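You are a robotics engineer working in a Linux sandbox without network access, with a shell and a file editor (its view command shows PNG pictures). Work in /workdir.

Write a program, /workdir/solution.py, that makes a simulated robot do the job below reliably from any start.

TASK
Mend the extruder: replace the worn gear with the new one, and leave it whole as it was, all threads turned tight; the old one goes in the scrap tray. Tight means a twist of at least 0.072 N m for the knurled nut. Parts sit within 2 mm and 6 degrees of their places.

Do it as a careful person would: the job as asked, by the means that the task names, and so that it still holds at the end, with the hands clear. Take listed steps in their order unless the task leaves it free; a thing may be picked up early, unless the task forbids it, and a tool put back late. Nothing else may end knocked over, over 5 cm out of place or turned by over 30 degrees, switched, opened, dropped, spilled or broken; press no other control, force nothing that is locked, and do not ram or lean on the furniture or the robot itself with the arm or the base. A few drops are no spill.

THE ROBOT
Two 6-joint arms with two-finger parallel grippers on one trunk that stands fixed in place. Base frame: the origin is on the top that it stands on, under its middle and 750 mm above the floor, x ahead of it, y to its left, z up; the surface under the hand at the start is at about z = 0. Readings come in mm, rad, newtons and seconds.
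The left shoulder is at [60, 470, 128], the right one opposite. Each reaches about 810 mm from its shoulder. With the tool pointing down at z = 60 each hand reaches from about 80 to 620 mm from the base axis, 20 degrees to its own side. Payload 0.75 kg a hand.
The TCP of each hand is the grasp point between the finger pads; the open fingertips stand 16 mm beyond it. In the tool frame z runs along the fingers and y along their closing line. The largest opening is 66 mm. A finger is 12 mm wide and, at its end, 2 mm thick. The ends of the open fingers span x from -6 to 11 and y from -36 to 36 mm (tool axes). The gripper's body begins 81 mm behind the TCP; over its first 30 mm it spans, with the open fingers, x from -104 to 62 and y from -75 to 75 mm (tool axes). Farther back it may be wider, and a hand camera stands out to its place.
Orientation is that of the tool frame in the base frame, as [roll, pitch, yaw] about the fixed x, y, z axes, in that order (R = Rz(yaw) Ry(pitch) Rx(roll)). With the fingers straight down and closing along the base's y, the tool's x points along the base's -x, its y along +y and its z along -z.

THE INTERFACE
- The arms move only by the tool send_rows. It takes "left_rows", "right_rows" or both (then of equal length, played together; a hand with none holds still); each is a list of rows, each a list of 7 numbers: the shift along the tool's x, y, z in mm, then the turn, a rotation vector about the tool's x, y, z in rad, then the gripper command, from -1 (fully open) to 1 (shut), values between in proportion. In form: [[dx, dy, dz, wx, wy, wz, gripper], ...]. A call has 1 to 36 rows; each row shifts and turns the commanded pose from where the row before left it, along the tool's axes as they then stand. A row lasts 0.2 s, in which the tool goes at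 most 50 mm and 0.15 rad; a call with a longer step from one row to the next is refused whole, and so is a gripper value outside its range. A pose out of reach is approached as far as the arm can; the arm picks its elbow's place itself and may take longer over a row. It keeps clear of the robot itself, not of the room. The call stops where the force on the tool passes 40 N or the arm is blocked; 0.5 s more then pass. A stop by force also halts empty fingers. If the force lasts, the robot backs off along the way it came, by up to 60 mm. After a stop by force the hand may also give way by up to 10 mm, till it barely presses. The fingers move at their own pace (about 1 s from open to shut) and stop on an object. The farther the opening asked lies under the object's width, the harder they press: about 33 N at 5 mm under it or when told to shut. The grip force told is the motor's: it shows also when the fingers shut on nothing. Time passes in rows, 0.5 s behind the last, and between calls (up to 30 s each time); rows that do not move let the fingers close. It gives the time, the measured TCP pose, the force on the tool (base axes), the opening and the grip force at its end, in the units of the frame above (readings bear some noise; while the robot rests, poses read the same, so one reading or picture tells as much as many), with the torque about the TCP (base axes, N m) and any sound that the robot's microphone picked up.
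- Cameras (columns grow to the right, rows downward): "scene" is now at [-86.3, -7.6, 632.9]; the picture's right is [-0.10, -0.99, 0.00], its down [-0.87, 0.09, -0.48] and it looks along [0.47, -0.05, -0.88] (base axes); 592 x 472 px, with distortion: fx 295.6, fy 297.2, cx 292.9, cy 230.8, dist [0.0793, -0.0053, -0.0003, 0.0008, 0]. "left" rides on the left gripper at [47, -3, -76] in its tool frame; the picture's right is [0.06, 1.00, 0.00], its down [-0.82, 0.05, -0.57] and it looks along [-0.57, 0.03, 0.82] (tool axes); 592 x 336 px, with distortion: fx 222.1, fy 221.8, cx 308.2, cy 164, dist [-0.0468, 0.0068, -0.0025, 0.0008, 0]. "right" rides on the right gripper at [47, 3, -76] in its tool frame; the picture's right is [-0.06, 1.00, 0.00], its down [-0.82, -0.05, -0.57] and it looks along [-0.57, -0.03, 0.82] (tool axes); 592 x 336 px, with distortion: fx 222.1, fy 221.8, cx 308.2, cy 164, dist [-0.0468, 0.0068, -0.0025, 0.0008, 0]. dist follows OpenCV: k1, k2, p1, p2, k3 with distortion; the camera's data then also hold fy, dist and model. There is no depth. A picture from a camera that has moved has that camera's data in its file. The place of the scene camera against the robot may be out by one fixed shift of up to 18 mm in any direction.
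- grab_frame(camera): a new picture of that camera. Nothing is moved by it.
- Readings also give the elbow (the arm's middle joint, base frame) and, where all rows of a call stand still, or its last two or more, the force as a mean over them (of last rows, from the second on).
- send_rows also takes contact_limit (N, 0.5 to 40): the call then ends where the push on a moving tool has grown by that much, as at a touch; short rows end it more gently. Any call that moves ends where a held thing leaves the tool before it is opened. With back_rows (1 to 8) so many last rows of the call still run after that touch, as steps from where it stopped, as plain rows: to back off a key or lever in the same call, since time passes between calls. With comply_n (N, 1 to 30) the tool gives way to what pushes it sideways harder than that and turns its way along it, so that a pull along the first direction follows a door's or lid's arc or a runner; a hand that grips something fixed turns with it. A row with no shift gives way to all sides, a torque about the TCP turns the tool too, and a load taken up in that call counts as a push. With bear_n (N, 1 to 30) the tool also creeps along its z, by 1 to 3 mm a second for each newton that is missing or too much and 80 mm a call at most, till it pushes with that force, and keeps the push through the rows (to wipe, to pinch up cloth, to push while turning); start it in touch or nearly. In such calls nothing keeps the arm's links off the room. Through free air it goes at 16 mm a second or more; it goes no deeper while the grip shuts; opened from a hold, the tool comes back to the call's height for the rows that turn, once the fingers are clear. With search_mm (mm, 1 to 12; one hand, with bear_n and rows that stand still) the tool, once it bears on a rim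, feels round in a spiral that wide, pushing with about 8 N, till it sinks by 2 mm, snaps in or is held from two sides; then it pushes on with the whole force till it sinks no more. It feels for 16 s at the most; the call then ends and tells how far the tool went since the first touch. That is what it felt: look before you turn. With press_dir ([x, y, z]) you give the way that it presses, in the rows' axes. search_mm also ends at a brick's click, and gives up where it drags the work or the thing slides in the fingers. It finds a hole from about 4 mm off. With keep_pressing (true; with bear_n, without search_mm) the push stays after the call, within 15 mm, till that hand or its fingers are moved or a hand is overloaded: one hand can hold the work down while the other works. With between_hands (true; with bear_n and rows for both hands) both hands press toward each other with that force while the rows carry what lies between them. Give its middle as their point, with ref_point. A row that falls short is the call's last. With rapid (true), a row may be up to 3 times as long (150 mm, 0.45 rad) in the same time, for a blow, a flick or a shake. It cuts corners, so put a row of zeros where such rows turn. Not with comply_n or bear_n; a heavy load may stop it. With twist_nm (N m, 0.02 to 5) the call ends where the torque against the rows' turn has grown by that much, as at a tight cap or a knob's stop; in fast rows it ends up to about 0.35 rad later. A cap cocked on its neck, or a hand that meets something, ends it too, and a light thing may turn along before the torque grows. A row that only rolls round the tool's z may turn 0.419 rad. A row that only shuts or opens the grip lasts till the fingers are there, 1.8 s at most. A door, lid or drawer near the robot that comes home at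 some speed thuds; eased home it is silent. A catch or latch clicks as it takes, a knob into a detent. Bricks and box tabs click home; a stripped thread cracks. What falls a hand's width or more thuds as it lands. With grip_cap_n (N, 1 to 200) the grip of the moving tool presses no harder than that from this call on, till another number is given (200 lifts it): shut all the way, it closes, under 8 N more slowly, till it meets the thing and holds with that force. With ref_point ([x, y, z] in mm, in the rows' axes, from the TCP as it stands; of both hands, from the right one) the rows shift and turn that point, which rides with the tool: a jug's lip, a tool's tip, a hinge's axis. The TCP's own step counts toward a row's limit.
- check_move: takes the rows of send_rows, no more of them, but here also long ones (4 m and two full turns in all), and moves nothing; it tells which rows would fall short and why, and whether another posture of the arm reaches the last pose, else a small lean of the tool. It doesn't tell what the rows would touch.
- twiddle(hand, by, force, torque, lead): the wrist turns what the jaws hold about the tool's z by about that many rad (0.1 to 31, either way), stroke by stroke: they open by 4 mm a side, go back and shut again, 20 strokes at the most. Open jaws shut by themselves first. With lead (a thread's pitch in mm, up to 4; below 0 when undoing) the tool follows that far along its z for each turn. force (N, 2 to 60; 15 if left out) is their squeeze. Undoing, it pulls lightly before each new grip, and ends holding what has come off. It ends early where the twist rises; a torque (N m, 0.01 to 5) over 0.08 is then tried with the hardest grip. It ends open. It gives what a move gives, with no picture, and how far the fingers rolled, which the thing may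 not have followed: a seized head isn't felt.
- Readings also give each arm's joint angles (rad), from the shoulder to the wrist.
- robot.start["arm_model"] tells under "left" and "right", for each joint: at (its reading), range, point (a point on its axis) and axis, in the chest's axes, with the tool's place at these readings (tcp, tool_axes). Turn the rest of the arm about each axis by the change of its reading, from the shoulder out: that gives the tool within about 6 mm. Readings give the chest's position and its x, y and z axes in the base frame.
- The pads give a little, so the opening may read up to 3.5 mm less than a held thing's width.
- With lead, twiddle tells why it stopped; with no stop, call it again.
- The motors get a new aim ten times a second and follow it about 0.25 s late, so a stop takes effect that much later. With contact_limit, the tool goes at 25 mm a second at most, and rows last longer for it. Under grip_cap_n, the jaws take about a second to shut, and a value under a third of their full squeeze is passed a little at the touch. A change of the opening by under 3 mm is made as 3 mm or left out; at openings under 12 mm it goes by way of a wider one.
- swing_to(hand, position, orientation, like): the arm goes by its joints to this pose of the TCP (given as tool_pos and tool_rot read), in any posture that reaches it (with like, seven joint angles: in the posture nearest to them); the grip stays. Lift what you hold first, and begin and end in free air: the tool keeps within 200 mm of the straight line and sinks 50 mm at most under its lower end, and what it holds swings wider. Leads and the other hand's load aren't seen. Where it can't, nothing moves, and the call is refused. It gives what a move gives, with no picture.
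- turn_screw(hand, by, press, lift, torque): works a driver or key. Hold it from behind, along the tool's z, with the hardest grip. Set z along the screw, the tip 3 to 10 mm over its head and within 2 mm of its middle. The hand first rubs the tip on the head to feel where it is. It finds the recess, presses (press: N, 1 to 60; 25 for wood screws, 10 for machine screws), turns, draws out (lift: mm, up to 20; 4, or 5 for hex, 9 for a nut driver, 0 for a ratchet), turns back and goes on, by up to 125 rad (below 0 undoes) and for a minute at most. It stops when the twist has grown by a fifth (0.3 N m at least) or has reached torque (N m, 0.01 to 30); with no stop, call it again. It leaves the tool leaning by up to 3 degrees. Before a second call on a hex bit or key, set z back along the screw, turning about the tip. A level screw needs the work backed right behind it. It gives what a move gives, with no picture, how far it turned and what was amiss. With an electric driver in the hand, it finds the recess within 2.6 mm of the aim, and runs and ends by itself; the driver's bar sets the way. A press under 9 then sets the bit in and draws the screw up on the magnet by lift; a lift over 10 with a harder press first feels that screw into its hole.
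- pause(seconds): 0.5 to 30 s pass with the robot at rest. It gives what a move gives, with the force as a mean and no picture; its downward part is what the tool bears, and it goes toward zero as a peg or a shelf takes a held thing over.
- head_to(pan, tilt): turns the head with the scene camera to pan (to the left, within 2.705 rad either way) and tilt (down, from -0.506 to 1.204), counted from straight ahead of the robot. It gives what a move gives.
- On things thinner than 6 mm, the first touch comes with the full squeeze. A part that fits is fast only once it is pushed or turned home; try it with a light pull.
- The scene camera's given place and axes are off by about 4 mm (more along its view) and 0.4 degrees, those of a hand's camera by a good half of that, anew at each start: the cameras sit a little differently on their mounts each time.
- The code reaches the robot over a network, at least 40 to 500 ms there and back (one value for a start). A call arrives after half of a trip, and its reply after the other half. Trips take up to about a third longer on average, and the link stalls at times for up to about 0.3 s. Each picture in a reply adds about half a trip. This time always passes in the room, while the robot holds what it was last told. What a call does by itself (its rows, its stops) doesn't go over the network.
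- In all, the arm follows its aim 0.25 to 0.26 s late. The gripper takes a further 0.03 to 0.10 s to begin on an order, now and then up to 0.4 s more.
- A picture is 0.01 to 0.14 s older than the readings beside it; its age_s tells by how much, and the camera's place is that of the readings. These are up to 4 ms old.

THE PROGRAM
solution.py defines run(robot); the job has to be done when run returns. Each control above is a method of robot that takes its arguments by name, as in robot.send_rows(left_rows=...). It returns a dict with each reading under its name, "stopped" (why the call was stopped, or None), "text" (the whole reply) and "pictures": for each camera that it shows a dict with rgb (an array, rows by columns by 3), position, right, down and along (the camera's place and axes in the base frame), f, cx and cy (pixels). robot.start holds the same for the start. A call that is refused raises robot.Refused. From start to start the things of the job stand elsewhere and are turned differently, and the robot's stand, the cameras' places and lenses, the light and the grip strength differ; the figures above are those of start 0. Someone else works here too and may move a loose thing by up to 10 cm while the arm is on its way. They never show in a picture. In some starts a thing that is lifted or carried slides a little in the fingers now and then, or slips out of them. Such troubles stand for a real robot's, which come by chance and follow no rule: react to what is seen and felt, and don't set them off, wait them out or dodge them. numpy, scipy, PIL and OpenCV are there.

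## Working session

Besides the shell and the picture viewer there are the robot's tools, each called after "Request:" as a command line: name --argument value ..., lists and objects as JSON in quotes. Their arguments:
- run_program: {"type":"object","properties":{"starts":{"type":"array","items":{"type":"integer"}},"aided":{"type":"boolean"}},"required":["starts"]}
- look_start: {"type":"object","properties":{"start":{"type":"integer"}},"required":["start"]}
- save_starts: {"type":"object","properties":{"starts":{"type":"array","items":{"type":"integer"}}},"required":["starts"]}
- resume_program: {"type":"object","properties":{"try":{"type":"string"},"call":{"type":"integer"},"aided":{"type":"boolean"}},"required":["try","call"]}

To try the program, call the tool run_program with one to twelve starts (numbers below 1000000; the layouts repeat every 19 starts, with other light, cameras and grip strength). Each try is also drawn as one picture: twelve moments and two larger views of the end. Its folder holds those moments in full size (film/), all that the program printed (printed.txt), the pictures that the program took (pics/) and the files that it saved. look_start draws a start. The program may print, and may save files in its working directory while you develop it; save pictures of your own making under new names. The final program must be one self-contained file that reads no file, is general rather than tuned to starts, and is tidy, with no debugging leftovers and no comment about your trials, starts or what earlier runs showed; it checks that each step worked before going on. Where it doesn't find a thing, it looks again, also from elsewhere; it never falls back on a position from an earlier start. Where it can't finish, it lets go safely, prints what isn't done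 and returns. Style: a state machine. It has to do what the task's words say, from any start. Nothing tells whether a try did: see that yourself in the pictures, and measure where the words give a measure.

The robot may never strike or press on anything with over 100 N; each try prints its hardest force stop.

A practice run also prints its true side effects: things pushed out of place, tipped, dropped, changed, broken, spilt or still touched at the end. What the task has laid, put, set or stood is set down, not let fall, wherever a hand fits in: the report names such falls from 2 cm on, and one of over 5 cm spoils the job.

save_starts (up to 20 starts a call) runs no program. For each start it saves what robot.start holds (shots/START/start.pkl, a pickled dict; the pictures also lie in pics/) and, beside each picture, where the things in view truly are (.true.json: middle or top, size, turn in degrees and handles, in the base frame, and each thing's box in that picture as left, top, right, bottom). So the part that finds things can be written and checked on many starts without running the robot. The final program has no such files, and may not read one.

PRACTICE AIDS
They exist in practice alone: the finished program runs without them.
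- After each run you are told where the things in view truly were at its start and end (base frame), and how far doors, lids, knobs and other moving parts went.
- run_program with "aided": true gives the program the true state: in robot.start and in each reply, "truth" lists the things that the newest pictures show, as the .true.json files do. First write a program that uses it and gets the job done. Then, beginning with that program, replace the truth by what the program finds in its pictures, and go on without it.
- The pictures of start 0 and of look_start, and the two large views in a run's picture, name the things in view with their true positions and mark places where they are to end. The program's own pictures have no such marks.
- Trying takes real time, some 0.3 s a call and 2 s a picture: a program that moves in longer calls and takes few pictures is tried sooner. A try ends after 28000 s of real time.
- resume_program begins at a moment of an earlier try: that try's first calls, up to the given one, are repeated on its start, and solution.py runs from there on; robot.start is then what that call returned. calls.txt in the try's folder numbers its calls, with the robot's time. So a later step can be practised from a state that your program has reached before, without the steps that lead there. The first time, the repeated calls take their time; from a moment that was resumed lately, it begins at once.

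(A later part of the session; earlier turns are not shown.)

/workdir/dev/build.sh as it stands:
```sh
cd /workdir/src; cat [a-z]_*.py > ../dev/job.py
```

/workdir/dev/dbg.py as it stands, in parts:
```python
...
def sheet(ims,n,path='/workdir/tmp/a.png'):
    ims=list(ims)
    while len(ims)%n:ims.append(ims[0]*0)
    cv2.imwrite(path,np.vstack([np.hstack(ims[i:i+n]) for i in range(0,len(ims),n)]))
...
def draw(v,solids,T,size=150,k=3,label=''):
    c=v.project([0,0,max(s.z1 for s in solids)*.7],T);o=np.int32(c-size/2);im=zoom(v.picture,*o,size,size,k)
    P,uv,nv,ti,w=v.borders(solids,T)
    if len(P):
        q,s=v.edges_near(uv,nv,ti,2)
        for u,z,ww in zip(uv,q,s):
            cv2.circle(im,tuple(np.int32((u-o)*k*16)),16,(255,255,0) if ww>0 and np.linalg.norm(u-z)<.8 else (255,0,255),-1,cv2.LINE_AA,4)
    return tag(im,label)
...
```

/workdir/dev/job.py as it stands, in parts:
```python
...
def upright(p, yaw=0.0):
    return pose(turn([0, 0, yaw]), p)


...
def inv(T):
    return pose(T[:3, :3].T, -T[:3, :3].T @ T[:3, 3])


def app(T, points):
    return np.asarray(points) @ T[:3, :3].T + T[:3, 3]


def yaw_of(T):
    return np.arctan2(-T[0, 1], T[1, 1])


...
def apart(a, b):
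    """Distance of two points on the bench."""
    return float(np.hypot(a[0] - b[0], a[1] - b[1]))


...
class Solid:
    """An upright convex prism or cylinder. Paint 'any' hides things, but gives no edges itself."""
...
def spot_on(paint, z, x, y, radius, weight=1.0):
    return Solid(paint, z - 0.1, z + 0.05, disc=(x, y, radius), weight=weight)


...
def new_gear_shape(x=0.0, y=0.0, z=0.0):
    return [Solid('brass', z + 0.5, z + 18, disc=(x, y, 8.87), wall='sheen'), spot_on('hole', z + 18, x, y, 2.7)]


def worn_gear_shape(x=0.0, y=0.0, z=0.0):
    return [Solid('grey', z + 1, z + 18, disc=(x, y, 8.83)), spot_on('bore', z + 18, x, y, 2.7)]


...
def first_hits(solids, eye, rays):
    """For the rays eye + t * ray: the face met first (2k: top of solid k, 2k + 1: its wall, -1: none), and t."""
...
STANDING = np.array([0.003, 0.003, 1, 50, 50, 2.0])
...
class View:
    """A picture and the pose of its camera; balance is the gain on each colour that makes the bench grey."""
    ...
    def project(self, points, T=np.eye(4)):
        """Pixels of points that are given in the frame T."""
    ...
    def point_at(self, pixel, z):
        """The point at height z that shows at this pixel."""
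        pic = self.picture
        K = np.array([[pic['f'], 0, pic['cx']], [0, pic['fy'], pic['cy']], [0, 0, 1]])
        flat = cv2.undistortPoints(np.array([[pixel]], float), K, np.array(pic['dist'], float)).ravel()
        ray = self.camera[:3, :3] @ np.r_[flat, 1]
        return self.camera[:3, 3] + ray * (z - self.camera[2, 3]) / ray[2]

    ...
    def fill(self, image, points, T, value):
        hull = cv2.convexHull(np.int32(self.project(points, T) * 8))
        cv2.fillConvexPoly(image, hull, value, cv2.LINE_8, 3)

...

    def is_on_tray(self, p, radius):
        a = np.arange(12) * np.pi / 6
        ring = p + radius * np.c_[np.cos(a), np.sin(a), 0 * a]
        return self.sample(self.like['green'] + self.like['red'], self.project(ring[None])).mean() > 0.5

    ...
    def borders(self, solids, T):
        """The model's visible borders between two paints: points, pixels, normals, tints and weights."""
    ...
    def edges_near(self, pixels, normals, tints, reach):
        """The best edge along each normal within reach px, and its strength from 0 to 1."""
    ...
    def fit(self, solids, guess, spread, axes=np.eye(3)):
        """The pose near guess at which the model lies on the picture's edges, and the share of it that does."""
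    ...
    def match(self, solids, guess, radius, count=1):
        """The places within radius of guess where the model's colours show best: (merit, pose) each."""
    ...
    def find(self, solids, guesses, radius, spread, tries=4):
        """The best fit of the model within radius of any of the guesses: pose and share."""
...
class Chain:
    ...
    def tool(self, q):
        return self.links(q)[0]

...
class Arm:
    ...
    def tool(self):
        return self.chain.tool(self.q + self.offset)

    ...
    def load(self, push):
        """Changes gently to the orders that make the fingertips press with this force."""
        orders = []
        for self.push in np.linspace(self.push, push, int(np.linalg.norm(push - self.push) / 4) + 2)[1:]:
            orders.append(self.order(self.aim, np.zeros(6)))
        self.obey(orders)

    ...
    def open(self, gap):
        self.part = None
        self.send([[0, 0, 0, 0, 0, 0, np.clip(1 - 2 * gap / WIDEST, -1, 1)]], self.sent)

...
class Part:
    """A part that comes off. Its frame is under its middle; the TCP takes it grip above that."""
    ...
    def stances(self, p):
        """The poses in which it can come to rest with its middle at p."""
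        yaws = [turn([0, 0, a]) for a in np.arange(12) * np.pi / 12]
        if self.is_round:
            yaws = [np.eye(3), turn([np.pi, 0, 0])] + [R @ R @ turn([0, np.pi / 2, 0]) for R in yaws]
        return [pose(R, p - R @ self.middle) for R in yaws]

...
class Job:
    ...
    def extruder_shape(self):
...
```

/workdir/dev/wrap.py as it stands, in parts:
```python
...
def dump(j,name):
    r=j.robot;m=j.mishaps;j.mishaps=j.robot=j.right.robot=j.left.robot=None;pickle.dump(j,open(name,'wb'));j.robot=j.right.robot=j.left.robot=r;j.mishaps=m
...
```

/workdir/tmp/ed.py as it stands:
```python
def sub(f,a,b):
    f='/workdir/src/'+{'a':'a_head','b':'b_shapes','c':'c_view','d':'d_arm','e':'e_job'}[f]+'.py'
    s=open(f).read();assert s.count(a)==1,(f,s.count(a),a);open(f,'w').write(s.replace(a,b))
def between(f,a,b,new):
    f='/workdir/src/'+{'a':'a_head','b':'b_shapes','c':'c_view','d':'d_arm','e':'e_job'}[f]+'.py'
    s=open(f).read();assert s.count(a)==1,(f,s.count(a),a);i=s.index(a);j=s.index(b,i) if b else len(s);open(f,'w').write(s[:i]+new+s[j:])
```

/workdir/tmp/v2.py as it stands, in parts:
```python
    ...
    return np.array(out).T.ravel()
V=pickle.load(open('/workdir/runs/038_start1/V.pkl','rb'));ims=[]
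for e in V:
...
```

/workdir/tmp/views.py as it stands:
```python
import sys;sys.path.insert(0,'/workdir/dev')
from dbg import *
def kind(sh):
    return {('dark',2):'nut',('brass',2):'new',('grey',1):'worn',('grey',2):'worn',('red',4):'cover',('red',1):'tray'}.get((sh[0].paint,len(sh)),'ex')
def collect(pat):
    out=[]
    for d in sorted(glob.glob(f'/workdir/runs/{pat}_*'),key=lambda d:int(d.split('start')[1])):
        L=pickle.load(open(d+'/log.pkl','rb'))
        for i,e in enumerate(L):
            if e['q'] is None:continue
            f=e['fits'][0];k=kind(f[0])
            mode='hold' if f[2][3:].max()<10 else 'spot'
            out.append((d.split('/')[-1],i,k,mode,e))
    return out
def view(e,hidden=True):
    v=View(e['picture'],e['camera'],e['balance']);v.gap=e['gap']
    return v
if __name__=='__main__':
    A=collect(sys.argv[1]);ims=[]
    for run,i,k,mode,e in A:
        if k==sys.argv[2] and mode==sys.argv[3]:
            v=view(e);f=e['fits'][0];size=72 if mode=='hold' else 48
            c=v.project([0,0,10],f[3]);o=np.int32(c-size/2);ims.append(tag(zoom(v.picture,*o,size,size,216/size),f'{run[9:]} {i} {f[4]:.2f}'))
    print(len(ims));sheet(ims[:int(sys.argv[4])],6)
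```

View /workdir/tmp/a.png

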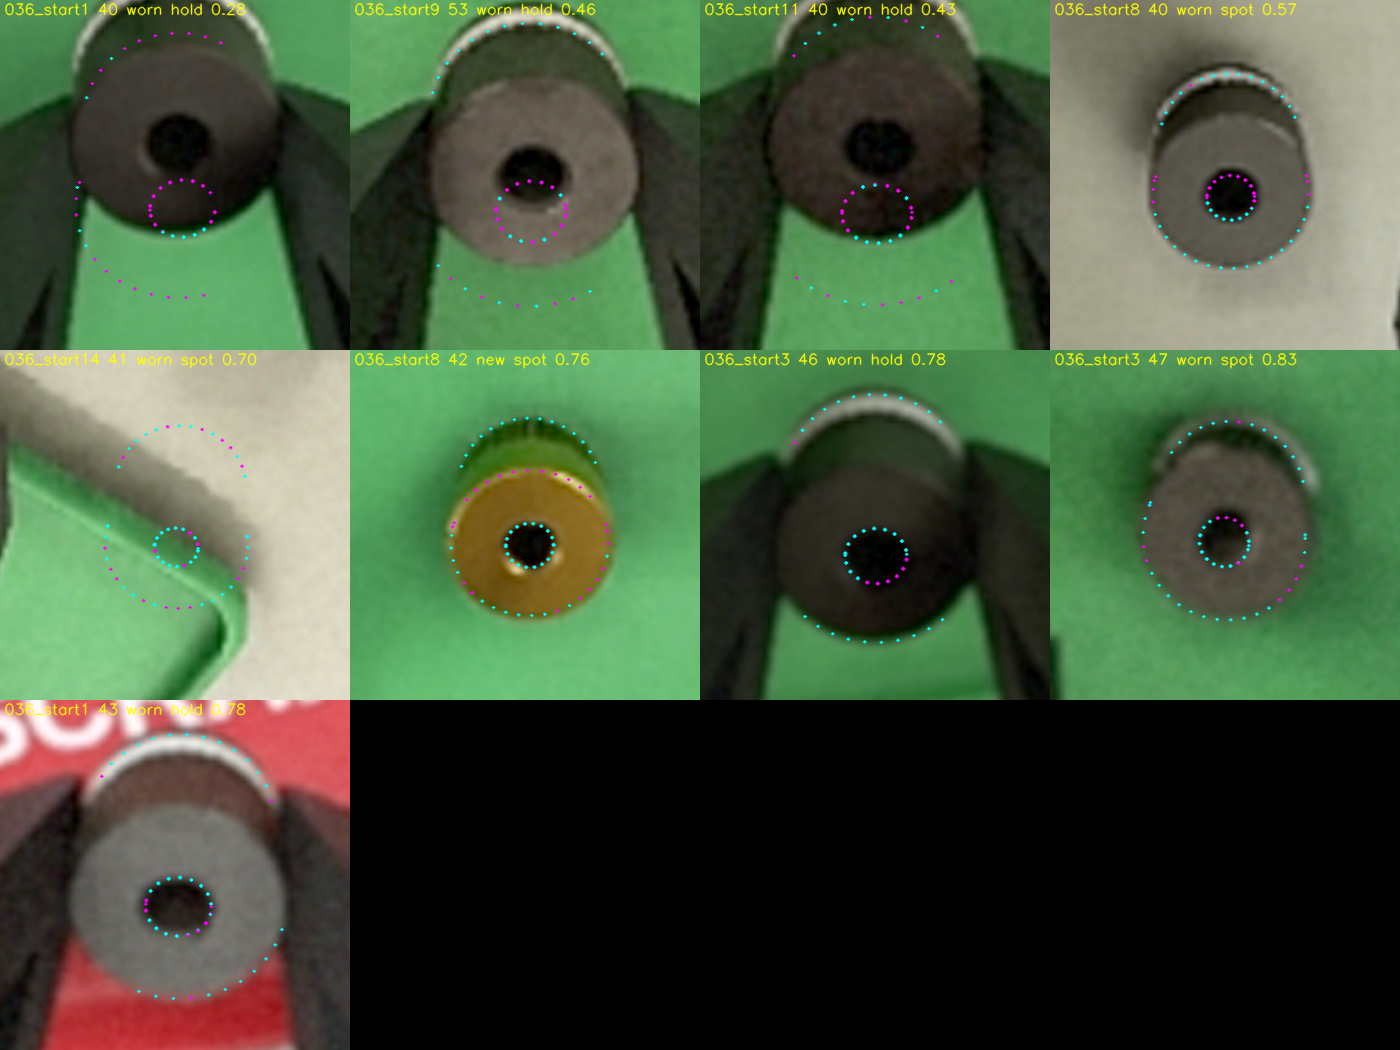

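```bash
cd /workdir/tmp; cat > cal2.py <<'E'
import os;os.environ['OMP_NUM_THREADS']='1'
from views import *
import job,itertools
NAME={'new':'new gear','worn':'worn gear','nut':'knurled nut','cover':'extruder cover'};HALF={'new':9,'worn':9,'nut':7,'cover':4.6}
def spots(pats):
    D=[];J={}
    for pat in pats:
      for run,i,k,mode,e in collect(pat):
        if mode!='spot' or k not in NAME or e['fits'][0][2][5]!=2:continue
        if run not in J:J[run]=pickle.load(open(sorted(glob.glob(f'/workdir/runs/{run}/ck_*'),key=lambda f:int(f.split('ck_')[1].split('_')[0]))[-1],'rb'))
        j=J[run];arm=min((j.right,j.left),key=lambda a:np.abs(a.chain.tool(e['q']+a.offset)@a.eye-e['camera']).max())
        S=max(e['fits'],key=lambda f:f[4])[3]
        ts=[t for t in e['truth'] if t['name']==NAME[k]]
        if not ts:continue
        t=min(ts,key=lambda t:apart(t['centre'],S[:3,3]))
        if apart(t['centre'],S[:3,3])>15 or t['tilt']>5 or t['centre'][2]>20:continue
        floor=round((t['centre'][2]-HALF[k])/4)*4+(j.table if arm is j.right else 0)
        v=view(e);v.hidden=e['hidden'];top=app(S,[0,0,2*HALF[k]]);p=v.point_at(v.project(top),floor+2*HALF[k])
        D.append(dict(run=run,i=i,k=k,v=v,T=upright(p-[0,0,2*HALF[k]],yaw_of(S))))
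    return D
FIX=np.array([.003,.003,1,50,50,.05])
def ev(D,k,sh,tag):
    R=[]
    for d in D:
        if d['k']==k:
            s=d['v'].fit(sh,d['T'],FIX)[1];T,s2=d['v'].fit(sh,d['T'],STANDING);R.append((s,s2,T[2,3]-d['T'][2,3]))
    R=np.array(R);return (round(R[:,0].mean(),3),round(R[:,0].min(),2),round(R[:,1].mean(),2),round(R[:,1].min(),2),'dz',round(R[:,2].mean(),2),round(R[:,2].std(),2),tag)
if __name__=='__main__':
    D=spots(['036']);print(Counter(d['k'] for d in D))
    out=[]
    for r,rb,z0,wall,w in itertools.product((8.85,9.0,9.1),(2.8,3.0),(0.3,2),(None,'sheen'),(1,)):
        out.append(ev(D,'worn',[Solid('grey',z0,18,disc=(0,0,r),wall=wall),spot_on('bore',18,0,0,rb)],(r,rb,z0,wall)))
    for r,rb in itertools.product((8.85,9.0,9.1),(2.8,3.0)):
        out.append(ev(D,'worn',[Solid('grey',0,17.8,disc=(0,0,r),wall='sheen',weight=0),spot_on('grey',18,0,0,r),spot_on('bore',18.05,0,0,rb)],(r,rb,'top only')))
    for o in sorted(out,reverse=True)[:12]:print(*o)
    out=[]
    for r,rb,z0,hp in itertools.product((8.87,9.0),(2.7,2.85,3.0),(0.5,1.2),('hole','bore')):
        out.append(ev(D,'new',[Solid('brass',z0,18,disc=(0,0,r),wall='sheen'),spot_on(hp,18,0,0,rb)],(r,rb,z0,hp)))
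    for o in sorted(out,reverse=True)[:6]+[o for o in out if o[-1]==(8.87,2.7,.5,'hole')]:print(*o)
E
time python3 cal2.py
```

```text
Counter({'worn': 17, 'new': 14, 'nut': 9, 'cover': 7})
0.945 0.82 0.95 0.75 dz -0.0 0.03 (9.1, 3.0, 'top only')
0.938 0.75 0.9 0.08 dz 0.06 0.25 (9.0, 3.0, 'top only')
0.935 0.68 0.94 0.82 dz -0.21 0.21 (9.1, 3.0, 2, None)
0.927 0.75 0.91 0.58 dz 0.0 0.03 (9.0, 2.8, 'top only')
0.927 0.71 0.92 0.68 dz -0.08 0.31 (9.0, 3.0, 2, 'sheen')
0.924 0.73 0.92 0.75 dz -0.13 0.27 (9.0, 3.0, 2, None)
0.922 0.69 0.91 0.71 dz -0.41 0.39 (9.0, 3.0, 0.3, None)
0.921 0.7 0.93 0.72 dz -0.34 0.41 (9.1, 3.0, 0.3, None)
0.917 0.74 0.92 0.76 dz -0.29 0.4 (9.1, 3.0, 0.3, 'sheen')
0.911 0.76 0.9 0.73 dz -0.01 0.02 (9.1, 2.8, 'top only')
0.91 0.75 0.91 0.76 dz -0.08 0.3 (8.85, 3.0, 2, None)
0.904 0.72 0.9 0.77 dz -0.1 0.38 (8.85, 3.0, 2, 'sheen')
0.94 0.84 0.94 0.85 dz -0.74 0.48 (9.0, 2.7, 0.5, 'hole')
0.94 0.84 0.94 0.85 dz -0.74 0.48 (9.0, 2.7, 0.5, 'bore')
0.91 0.82 0.91 0.78 dz -0.1 0.41 (8.87, 2.7, 1.2, 'hole')
0.91 0.82 0.91 0.78 dz -0.1 0.41 (8.87, 2.7, 1.2, 'bore')
0.909 0.74 0.89 0.74 dz -0.49 0.43 (8.87, 2.7, 0.5, 'hole')
0.909 0.74 0.89 0.74 dz -0.49 0.43 (8.87, 2.7, 0.5, 'bore')
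0.909 0.74 0.89 0.74 dz -0.49 0.43 (8.87, 2.7, 0.5, 'hole')
real	0m33.312s
user	0m32.139s
sys	0m0.660s
```

```bash
cd /workdir/tmp; python3 - <<'E'
from ed import *
sub('b',"return [Solid('grey', z + 1, z + 18, disc=(x, y, 8.83)), spot_on('bore', z + 18, x, y, 2.7)]","return [Solid('grey', z + 2, z + 18, disc=(x, y, 9.05)), spot_on('bore', z + 18, x, y, 3.0)]")
sub('c',"    def is_on_tray(self",'''    def colour_share(self, solid, T):
        """How much of the solid's picture has its paint."""
        inside = np.zeros_like(self.hidden)
        self.fill(inside, solid.corners, T, 1)
        return cv2.mean(self.like[solid.paint], inside & (1 - self.hidden))[0]

    def is_on_tray(self''')
E
cd ..; sh dev/build.sh; cd tmp; cat > fp.py <<'E'
from cal2 import *
import random,time
from multiprocessing import Pool
S={'nut':nut_shape,'new':new_gear_shape,'worn':worn_gear_shape,'cover':cover_shape}
def one(a):
    run,i,e=a;out=[]
    cks=sorted(glob.glob(f'/workdir/runs/{run}/ck_*'),key=lambda f:int(f.split('ck_')[1].split('_')[0]))
    ck=[c for c in cks if int(c.split('ck_')[1].split('_')[0])<=e['n']][-1];j=pickle.load(open(ck,'rb'))
    v=view(e);v.hidden=e['hidden'];eye=v.camera[:3,3];near=v.point_at([300,100],0)
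    ex=[t for t in e['truth'] if t['name']=='extruder']
    if ex:j.frame=upright([*ex[0]['centre'][:2],0],np.radians(ex[0]['yaw']))
    for p in j.parts:p.middle=np.array([0,0,p.shape()[0].z1/2])
    for k,sh in S.items():
        part=Part(k,sh,42 if k=='cover' else 18,0,[0,0,0],0,[]);shape=sh()
        for m,blob in [f for z in (0,60) for f in v.match(shape[:1],upright([*near[:2],z]),70,3) if f[0]>.2]:
            ray=app(blob,part.middle)-eye
            (face,),(t,)=first_hits(j.extruder_shape(),app(inv(j.frame),eye-part.middle),ray[None]@j.frame[:3,:3])
            p=eye+ray*(t if face>=0 else (part.middle[2]-eye[2])/ray[2])
            if face<0 and v.is_on_tray(p-part.middle,.8*part.width):p=p+ray*4/ray[2]
            if face>=0 and face%2:continue
            fits=[v.find(shape,[g],8,STANDING) for g in part.stances(p)]
            for T,s in fits:
                if s>.5:
                    c=app(T,part.middle);tr=[t['name'] for t in e['truth'] if t['name'] in NAME.values() and np.linalg.norm(c-t['centre'])<12]
                    out.append(dict(run=run,i=i,k=k,m=m,s=s,col=v.colour_share(shape[0],T),n=v.borders(shape,T)[-1].sum(),true=tr,T=T,face=face,c=c))
    return out
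if __name__=='__main__':
    A=[(r,i,e) for r,i,k,m,e in collect('036') if i>=18 and m=='spot' and (k!='ex' or i%6==0)]
    random.seed(1);random.shuffle(A);A=A[:int(sys.argv[1])]
    with Pool(2) as P:R=sum(P.map(one,A,1),[])
    pickle.dump(R,open('fp.pkl','wb'))
E
time python3 fp.py 80; cat > fp2.py <<'E'
from cal2 import *
R=pickle.load(open('fp.pkl','rb'))
for k in NAME:
    best={}
    for r in R:
        if r['k']!=k or (r['true'] and NAME[k] not in r['true']):continue
        key=(r['run'],r['i'],bool(r['true']),tuple(np.round(r['c'][:2]/40)) if not r['true'] else 0)
        sc=(r['s']-.5)*r['n']
        if key not in best or sc>best[key][0]:best[key]=(sc,r)
    for t in (True,False):
        L=sorted(((round(r['s'],2),round(r['col'],2),round(float(r['m']),2),int(r['n']),round(r['T'][2,2]),int(r['face']>=0),r['run'][9:]+':%d'%r['i']) for key,(sc,r) in best.items() if key[2]==t),reverse=not t)
        print(k,t,len(L),str(L[:10]).replace('np.float64','').replace("'",''))
E
python3 fp2.py
```

```text
multiprocessing.pool.RemoteTraceback: 
"""
Traceback (most recent call last):
  File "/workdir/tmp/fp.py", line 17, in one
    (face,),(t,)=first_hits(j.extruder_shape(),app(inv(j.frame),eye-part.middle),ray[None]@j.frame[:3,:3])
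                            ~~~~~~~~~~~~~~~~^^
  File "/workdir/dev/job.py", line 963, in extruder_shape
    if self.cover in self.missing():
                     ~~~~~~~~~~~~^^
  File "/workdir/dev/job.py", line 932, in missing
    if not part.mounted and part.pose is None and all(arm.part is not part for arm in self.arms)]
                                                                                      ^^^^^^^^^
AttributeError: 'Job' object has no attribute 'arms'. Did you mean: 'parts'?
"""

The above exception was the direct cause of the following exception:

Traceback (most recent call last):
  File "/workdir/tmp/fp.py", line 30, in <module>
    with Pool(2) as P:R=sum(P.map(one,A,1),[])
                            ~~~~~^^^^^^^^^
AttributeError: 'Job' object has no attribute 'arms'

real	0m53.259s
user	1m40.370s
sys	0m0.584s
Traceback (most recent call last):
  File "/workdir/tmp/fp2.py", line 2, in <module>
    R=pickle.load(open('fp.pkl','rb'))
                  ~~~~^^^^^^^^^^^^^^^
FileNotFoundError: [Errno 2] No such file or directory: 'fp.pkl'
```

```bash
cd /workdir/tmp; sed -i "s/j=pickle.load(open(ck,'rb'))/j=pickle.load(open(ck,'rb'));j.arms=j.right,j.left/" fp.py; time python3 fp.py 80; python3 fp2.py
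```

```text
new True 16 [(0.69, 0.6, 0.24, 13, 0, 0, 15:48), (0.73, 0.45, 0.45, 88, 1, 0, 8:42), (0.77, 0.64, 0.36, 87, 1, 0, 11:41), (0.84, 0.66, 0.77, 88, 1, 0, 1:41), (0.84, 0.7, 0.25, 88, 1, 0, 12:43), (0.91, 0.79, 0.36, 85, 1, 0, 1:42), (0.93, 0.66, 0.7, 88, 1, 0, 4:43), (0.93, 0.68, 0.71, 87, 1, 0, 9:57), (0.95, 0.52, 0.21, 88, 1, 0, 6:44), (0.96, 0.66, 0.22, 89, 1, 0, 15:50)]
new False 21 [(0.85, 0.43, 0.27, 40, 0, 0, 4:60), (0.78, 0.84, 0.27, 54, 0, 0, 14:41), (0.74, 0.87, 0.22, 52, 0, 0, 6:47), (0.73, 0.66, 0.29, 52, 0, 0, 9:57), (0.7, 0.86, 0.22, 54, 0, 0, 6:46), (0.7, 0.66, 0.25, 53, -1, 0, 14:42), (0.67, 0.97, 0.28, 45, 0, 0, 12:43), (0.67, 0.83, 0.29, 52, 0, 0, 9:57), (0.67, 0.82, 0.31, 52, -1, 0, 1:44), (0.67, 0.78, 0.25, 49, 0, 0, 14:42)]
worn True 18 [(0.64, 0.78, 0.48, 70, 0, 1, 8:36), (0.68, 0.71, 0.47, 53, 0, 1, 6:36), (0.78, 0.84, 0.85, 78, 1, 0, 3:47), (0.8, 0.88, 0.5, 79, 1, 1, 12:36), (0.85, 0.72, 0.85, 78, 1, 0, 9:55), (0.89, 0.74, 0.76, 80, 1, 0, 11:41), (0.91, 0.99, 0.6, 79, 1, 0, 6:40), (0.92, 0.99, 0.45, 78, 1, 0, 14:41), (0.95, 0.74, 0.8, 80, 1, 0, 12:41), (0.95, 0.77, 0.75, 74, 1, 0, 12:40)]
worn False 237 [(0.92, 0.93, 0.41, 13, 0, 0, 1:24), (0.87, 0.92, 0.46, 31, 0, 1, 3:36), (0.84, 0.58, 0.31, 38, 0, 0, 11:41), (0.83, 1.0, 0.47, 77, 0, 0, 9:24), (0.83, 0.88, 0.55, 30, 0, 1, 8:24), (0.82, 0.99, 0.55, 17, 0, 0, 3:18), (0.81, 0.96, 0.53, 54, 0, 0, 6:47), (0.81, 0.74, 0.34, 27, 0, 0, 6:44), (0.81, 0.65, 0.6, 54, 0, 0, 14:42), (0.8, 0.37, 0.31, 31, 0, 0, 9:57)]
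nut True 16 [(0.51, 0.74, 0.62, 45, 0, 1, 11:24), (0.53, 0.53, 0.49, 84, 1, 1, 8:24), (0.85, 0.91, 0.39, 85, 1, 1, 12:72), (0.91, 0.9, 0.69, 89, 1, 0, 12:36), (0.96, 0.87, 0.59, 96, 1, 0, 9:62), (0.96, 0.92, 0.77, 84, 1, 0, 6:46), (0.96, 0.95, 0.63, 84, 1, 0, 12:63), (0.97, 0.9, 0.55, 95, 1, 0, 15:54), (0.98, 0.89, 0.57, 55, 1, 0, 6:47), (0.98, 0.92, 0.63, 86, 1, 0, 6:40)]
nut False 128 [(0.79, 0.99, 0.4, 20, 0, 0, 12:60), (0.79, 0.92, 0.43, 28, 0, 0, 11:18), (0.79, 0.83, 0.49, 29, 0, 1, 8:24), (0.79, 0.78, 0.57, 29, 0, 0, 6:47), (0.78, 0.76, 0.61, 27, 0, 0, 9:54), (0.76, 0.76, 0.4, 34, 0, 0, 14:36), (0.76, 0.69, 0.53, 42, 0, 1, 4:60), (0.75, 0.87, 0.46, 28, 0, 0, 6:40), (0.75, 0.7, 0.49, 44, 0, 0, 13:18), (0.72, 0.67, 0.64, 46, 0, 0, 11:41)]
cover True 16 [(0.53, 0.79, 0.51, 109, 1, 1, 4:18), (0.55, 0.64, 0.39, 69, 1, 1, 14:30), (0.62, 0.8, 0.38, 102, 1, 1, 2:24), (0.67, 0.82, 0.35, 94, 1, 1, 14:24), (0.69, 0.8, 0.37, 101, 1, 1, 14:18), (0.76, 0.65, 0.59, 45, 1, 1, 4:60), (0.82, 0.93, 0.37, 114, 1, 0, 4:47), (0.84, 0.98, 0.37, 114, 1, 0, 8:48), (0.87, 0.97, 0.7, 114, 1, 0, 15:54), (0.93, 0.98, 0.61, 97, 1, 0, 9:62)]
cover False 2 [(0.77, 0.64, 0.47, 46, 1, 1, 14:30), (0.53, 0.63, 0.33, 69, 1, 1, 6:30)]
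real	2m52.351s
user	5m36.708s
sys	0m0.524s
```

```bash
cd /workdir/tmp; cat > fp3.py <<'E'
from cal2 import *
from fp import S
R=pickle.load(open('fp.pkl','rb'));ims=[];LL={}
for k in ('worn','nut','new'):
    best={}
    for r in R:
        if r['k']!=k or r['true']:continue
        key=(r['run'],r['i'],tuple(np.round(r['c'][:2]/40)));sc=(r['s']-.5)*r['n']
        if key not in best or sc>best[key][0]:best[key]=(sc,r)
    for sc,r in sorted(best.values(),key=lambda b:-b[0])[:12 if k!='new' else 6]:
        L=LL.get(r['run']) or pickle.load(open(f"/workdir/runs/{r['run']}/log.pkl",'rb'));LL[r['run']]=L
        e=L[r['i']];v=view(e);v.hidden=e['hidden']
        ims.append(draw(v,S[k](),r['T'],72,3,f"{k} {r['s']:.2f} {r['col']:.2f} n{r['n']:.0f} z{r['T'][2,2]:.0f}"))
sheet(ims,6)
E
python3 fp3.py
```

```text
(no output)
```

View /workdir/tmp/a.png

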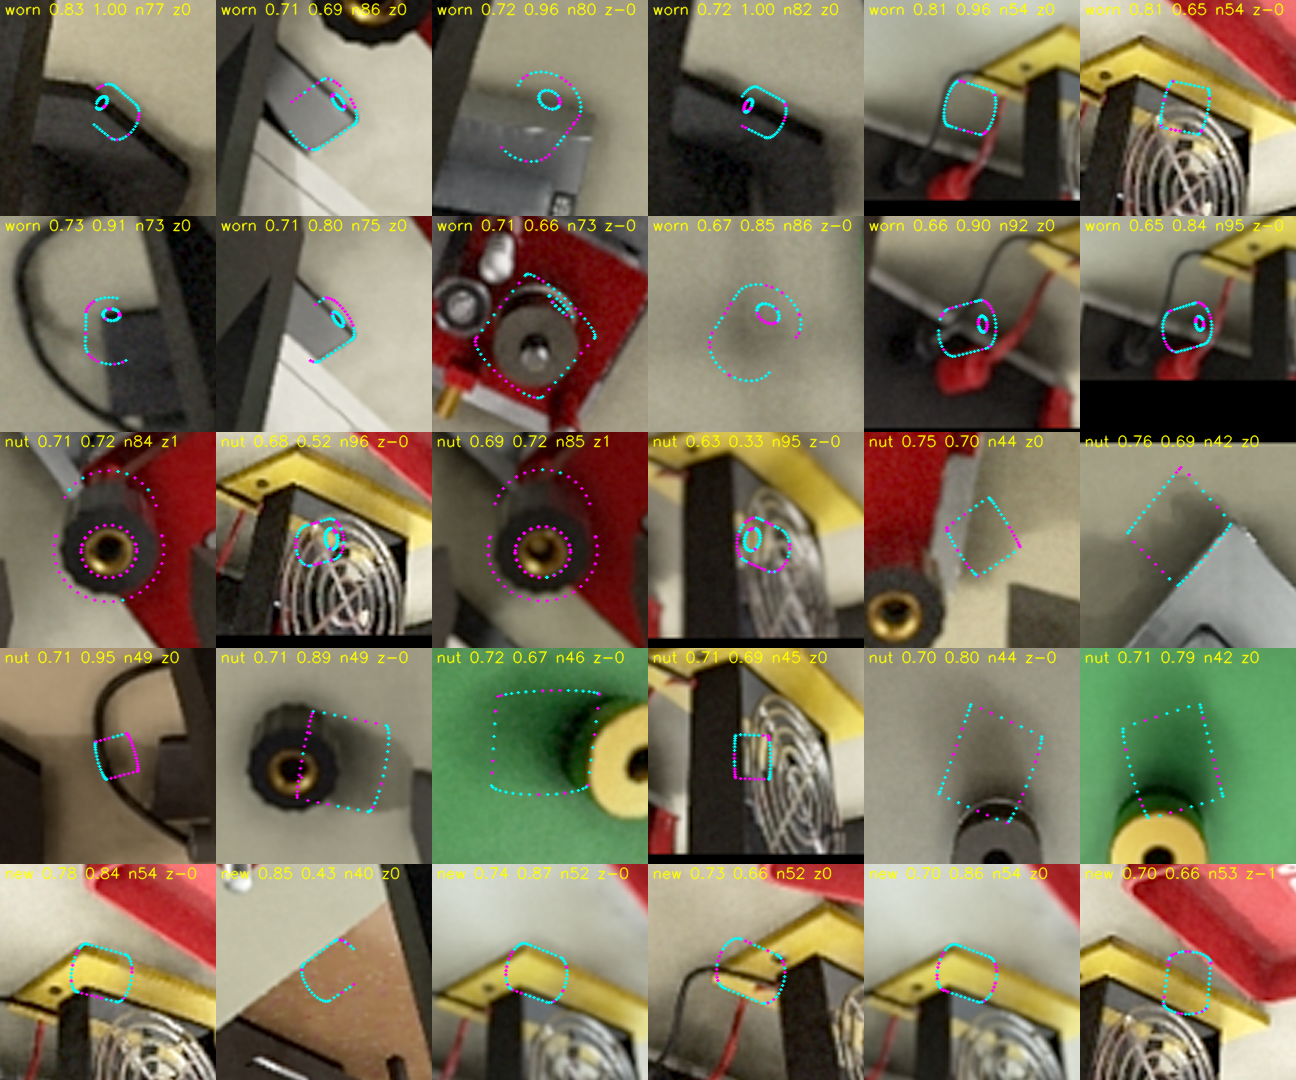

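```bash
cd /workdir/tmp; cat > fp4.py <<'E'
from cal2 import *
from fp import S
R=pickle.load(open('fp.pkl','rb'));LL={};VV={}
def feats(v,sh,T):
    P,px,nv,ti,w=v.borders(sh,T)
    if len(P)<12:return 0,0,0
    seen,st=v.edges_near(px,nv,ti,2);ok=np.linalg.norm(seen-px,axis=1)<.8
    inside=np.zeros_like(v.hidden);v.fill(inside,sh[0].corners,T,1);around=cv2.dilate(inside,np.ones((9,9),np.uint8))-cv2.dilate(inside,np.ones((3,3),np.uint8))
    L=v.like[sh[0].paint]
    return (w*ok*st**2).sum()/w.sum(),(w*ok*(st>=1)).sum()/w.sum(),cv2.mean(L,inside&(1-v.hidden))[0]-cv2.mean(L,around&(1-v.hidden))[0]
for r in R:
    key=r['run'],r['i']
    if key not in VV:
        L=LL.get(r['run']) or pickle.load(open(f"/workdir/runs/{r['run']}/log.pkl",'rb'));LL[r['run']]=L
        e=L[r['i']];v=view(e);v.hidden=e['hidden'];VV[key]=v
    r['f']=feats(VV[key],S[r['k']](),r['T']) if r['s']>.6 else (0,0,0)
V=pickle.load(open('/workdir/runs/038_start1/V.pkl','rb'))
for e in V:
    if 'gear' not in e['tag'] or 'under' in e['tag']:continue
    v=View(e['picture'],e['camera'],e['balance']);v.hidden=e['hidden'];t=[t for t in e['truth'] if t['name']=='new gear'][0]
    F=[v.find(new_gear_shape(),[g],8,STANDING) for g in Part('',new_gear_shape,18,0,[0,0,0],0,[]).stances(np.array(t['centre']))]
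    T,s=max(F,key=lambda f:(f[1]-.5)*v.borders(new_gear_shape(),f[0])[-1].sum());print('lying',round(s,2),T[:3,2],np.array(feats(v,new_gear_shape(),T)))
for k in NAME:
    best={}
    for r in R:
        if r['k']!=k or (r['true'] and NAME[k] not in r['true']) or not(-60<r['c'][0]<290 and abs(r['c'][1])<370) or r['n']<30:continue
        if r['true'] and r['face']>=0:continue
        key=(r['run'],r['i'],bool(r['true']),tuple(np.round(r['c'][:2]/40)) if not r['true'] else 0)
        sc=r['f'][1]+r['f'][2]*.5
        if key not in best or sc>best[key][0]:best[key]=(sc,r)
    for t in (True,False):
        L=sorted(((round(sc,2),round(r['s'],2),*np.round(r['f'],2),int(r['n']),round(r['T'][2,2]),int(r['face']>=0),r['run'][9:]+':%d'%r['i']) for key,(sc,r) in best.items() if key[2]==t),reverse=not t)
        print(k,t,len(L),str(L[:6]).replace('np.float64','').replace("'",'').replace('((','[').replace('(','').replace('),',',').replace(', [',' | '))
E
python3 fp4.py
```

```text
lying 0.98 [ 0.86  0.52 -0.  ] [0.91 0.74 0.51]
lying 0.85 [ 0.85  0.53 -0.  ] [0.74 0.43 0.5 ]
lying 0.84 [-0.85 -0.53  0.  ] [0.79 0.56 0.5 ]
lying 0.84 [ 0.85  0.53 -0.  ] [0.7  0.51 0.56]
lying 0.96 [ 0.86  0.52 -0.  ] [0.87 0.44 0.49]
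new True 15 [[0.73, 0.73, 0.69, 0.5, 0.45, 88, 1, 0, 8:42 | 0.8, 0.61, 0.5, 0.43, 0.73, 46, 0, 0, 11:41 | 0.96, 0.83, 0.77, 0.62, 0.66, 88, 1, 0, 1:41 | 0.99, 0.83, 0.79, 0.64, 0.7, 89, 1, 0, 12:43 | 1.04, 0.94, 0.91, 0.78, 0.53, 89, 1, 0, 6:44 | 1.12, 0.97, 0.87, 0.76, 0.72, 38, -1, 0, 6:47)]
new False 10 [[0.9, 0.65, 0.58, 0.52, 0.76, 46, 0, 0, 6:47 | 0.8, 0.78, 0.67, 0.52, 0.55, 54, 0, 0, 14:41 | 0.77, 0.61, 0.53, 0.42, 0.7, 33, 0, 0, 6:46 | 0.72, 0.67, 0.55, 0.44, 0.55, 52, 0, 0, 9:57 | 0.67, 0.63, 0.5, 0.49, 0.37, 39, -1, 0, 12:18 | 0.65, 0.65, 0.56, 0.38, 0.52, 52, 0, 0, 14:42)]
worn True 15 [[0.83, 0.95, 0.79, 0.41, 0.83, 41, -1, 0, 3:47 | 1.05, 0.77, 0.77, 0.69, 0.72, 78, 1, 0, 9:55 | 1.09, 0.89, 0.8, 0.72, 0.74, 80, 1, 0, 11:41 | 1.14, 0.91, 0.95, 0.95, 0.38, 78, 1, 0, 6:40 | 1.19, 0.97, 0.95, 0.94, 0.51, 79, 1, 0, 6:41 | 1.21, 0.95, 1.0, 1.0, 0.42, 37, -1, 0, 14:41)]
worn False 163 [[0.85, 0.76, 0.69, 0.6, 0.5, 50, 0, 0, 14:36 | 0.83, 0.76, 0.75, 0.7, 0.26, 33, 0, 1, 6:60 | 0.78, 0.61, 0.59, 0.58, 0.4, 31, 0, 0, 14:24 | 0.77, 0.71, 0.62, 0.61, 0.33, 46, 0, 1, 14:30 | 0.77, 0.61, 0.57, 0.55, 0.43, 31, 0, 0, 1:24 | 0.74, 0.68, 0.55, 0.47, 0.53, 34, 0, 1, 11:36)]
nut True 13 [[1.02, 1.0, 0.93, 0.78, 0.47, 37, -1, 0, 12:63 | 1.11, 0.95, 0.93, 0.78, 0.64, 37, -1, 0, 6:54 | 1.12, 1.0, 0.97, 0.87, 0.51, 85, 1, 0, 12:50 | 1.2, 0.94, 0.96, 0.94, 0.51, 85, 1, 0, 6:46 | 1.25, 0.96, 0.98, 0.96, 0.57, 55, 1, 0, 6:47 | 1.25, 0.97, 1.0, 1.0, 0.51, 38, -1, 0, 1:63)]
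nut False 99 [[0.75, 0.67, 0.54, 0.43, 0.65, 42, 0, 0, 12:54 | 0.74, 0.64, 0.55, 0.42, 0.63, 33, 0, 0, 12:60 | 0.7, 0.7, 0.54, 0.39, 0.62, 33, 0, 0, 4:43 | 0.69, 0.62, 0.57, 0.44, 0.49, 34, 0, 0, 8:30 | 0.67, 0.76, 0.65, 0.43, 0.49, 42, 0, 1, 4:60 | 0.64, 0.67, 0.46, 0.29, 0.68, 51, -1, 0, 6:41)]
cover True 10 [[0.49, 0.75, 0.48, 0.0, 0.99, 112, 1, 0, 6:51 | 0.53, 0.98, 0.67, 0.04, 0.98, 55, 1, 0, 8:40 | 0.62, 0.95, 0.72, 0.12, 0.99, 109, 1, 0, 1:41 | 0.73, 0.85, 0.68, 0.25, 0.97, 114, 1, 0, 15:54 | 0.77, 0.84, 0.68, 0.28, 0.98, 114, 1, 0, 8:48 | 0.84, 0.97, 0.76, 0.36, 0.97, 113, 1, 0, 1:48)]
cover False 2 [[0.45, 0.62, 0.55, 0.13, 0.64, 47, 1, 1, 14:30, 0.0, 0.52, np.int640, np.int640, np.int640, 69, 1, 1, 6:30)]
```

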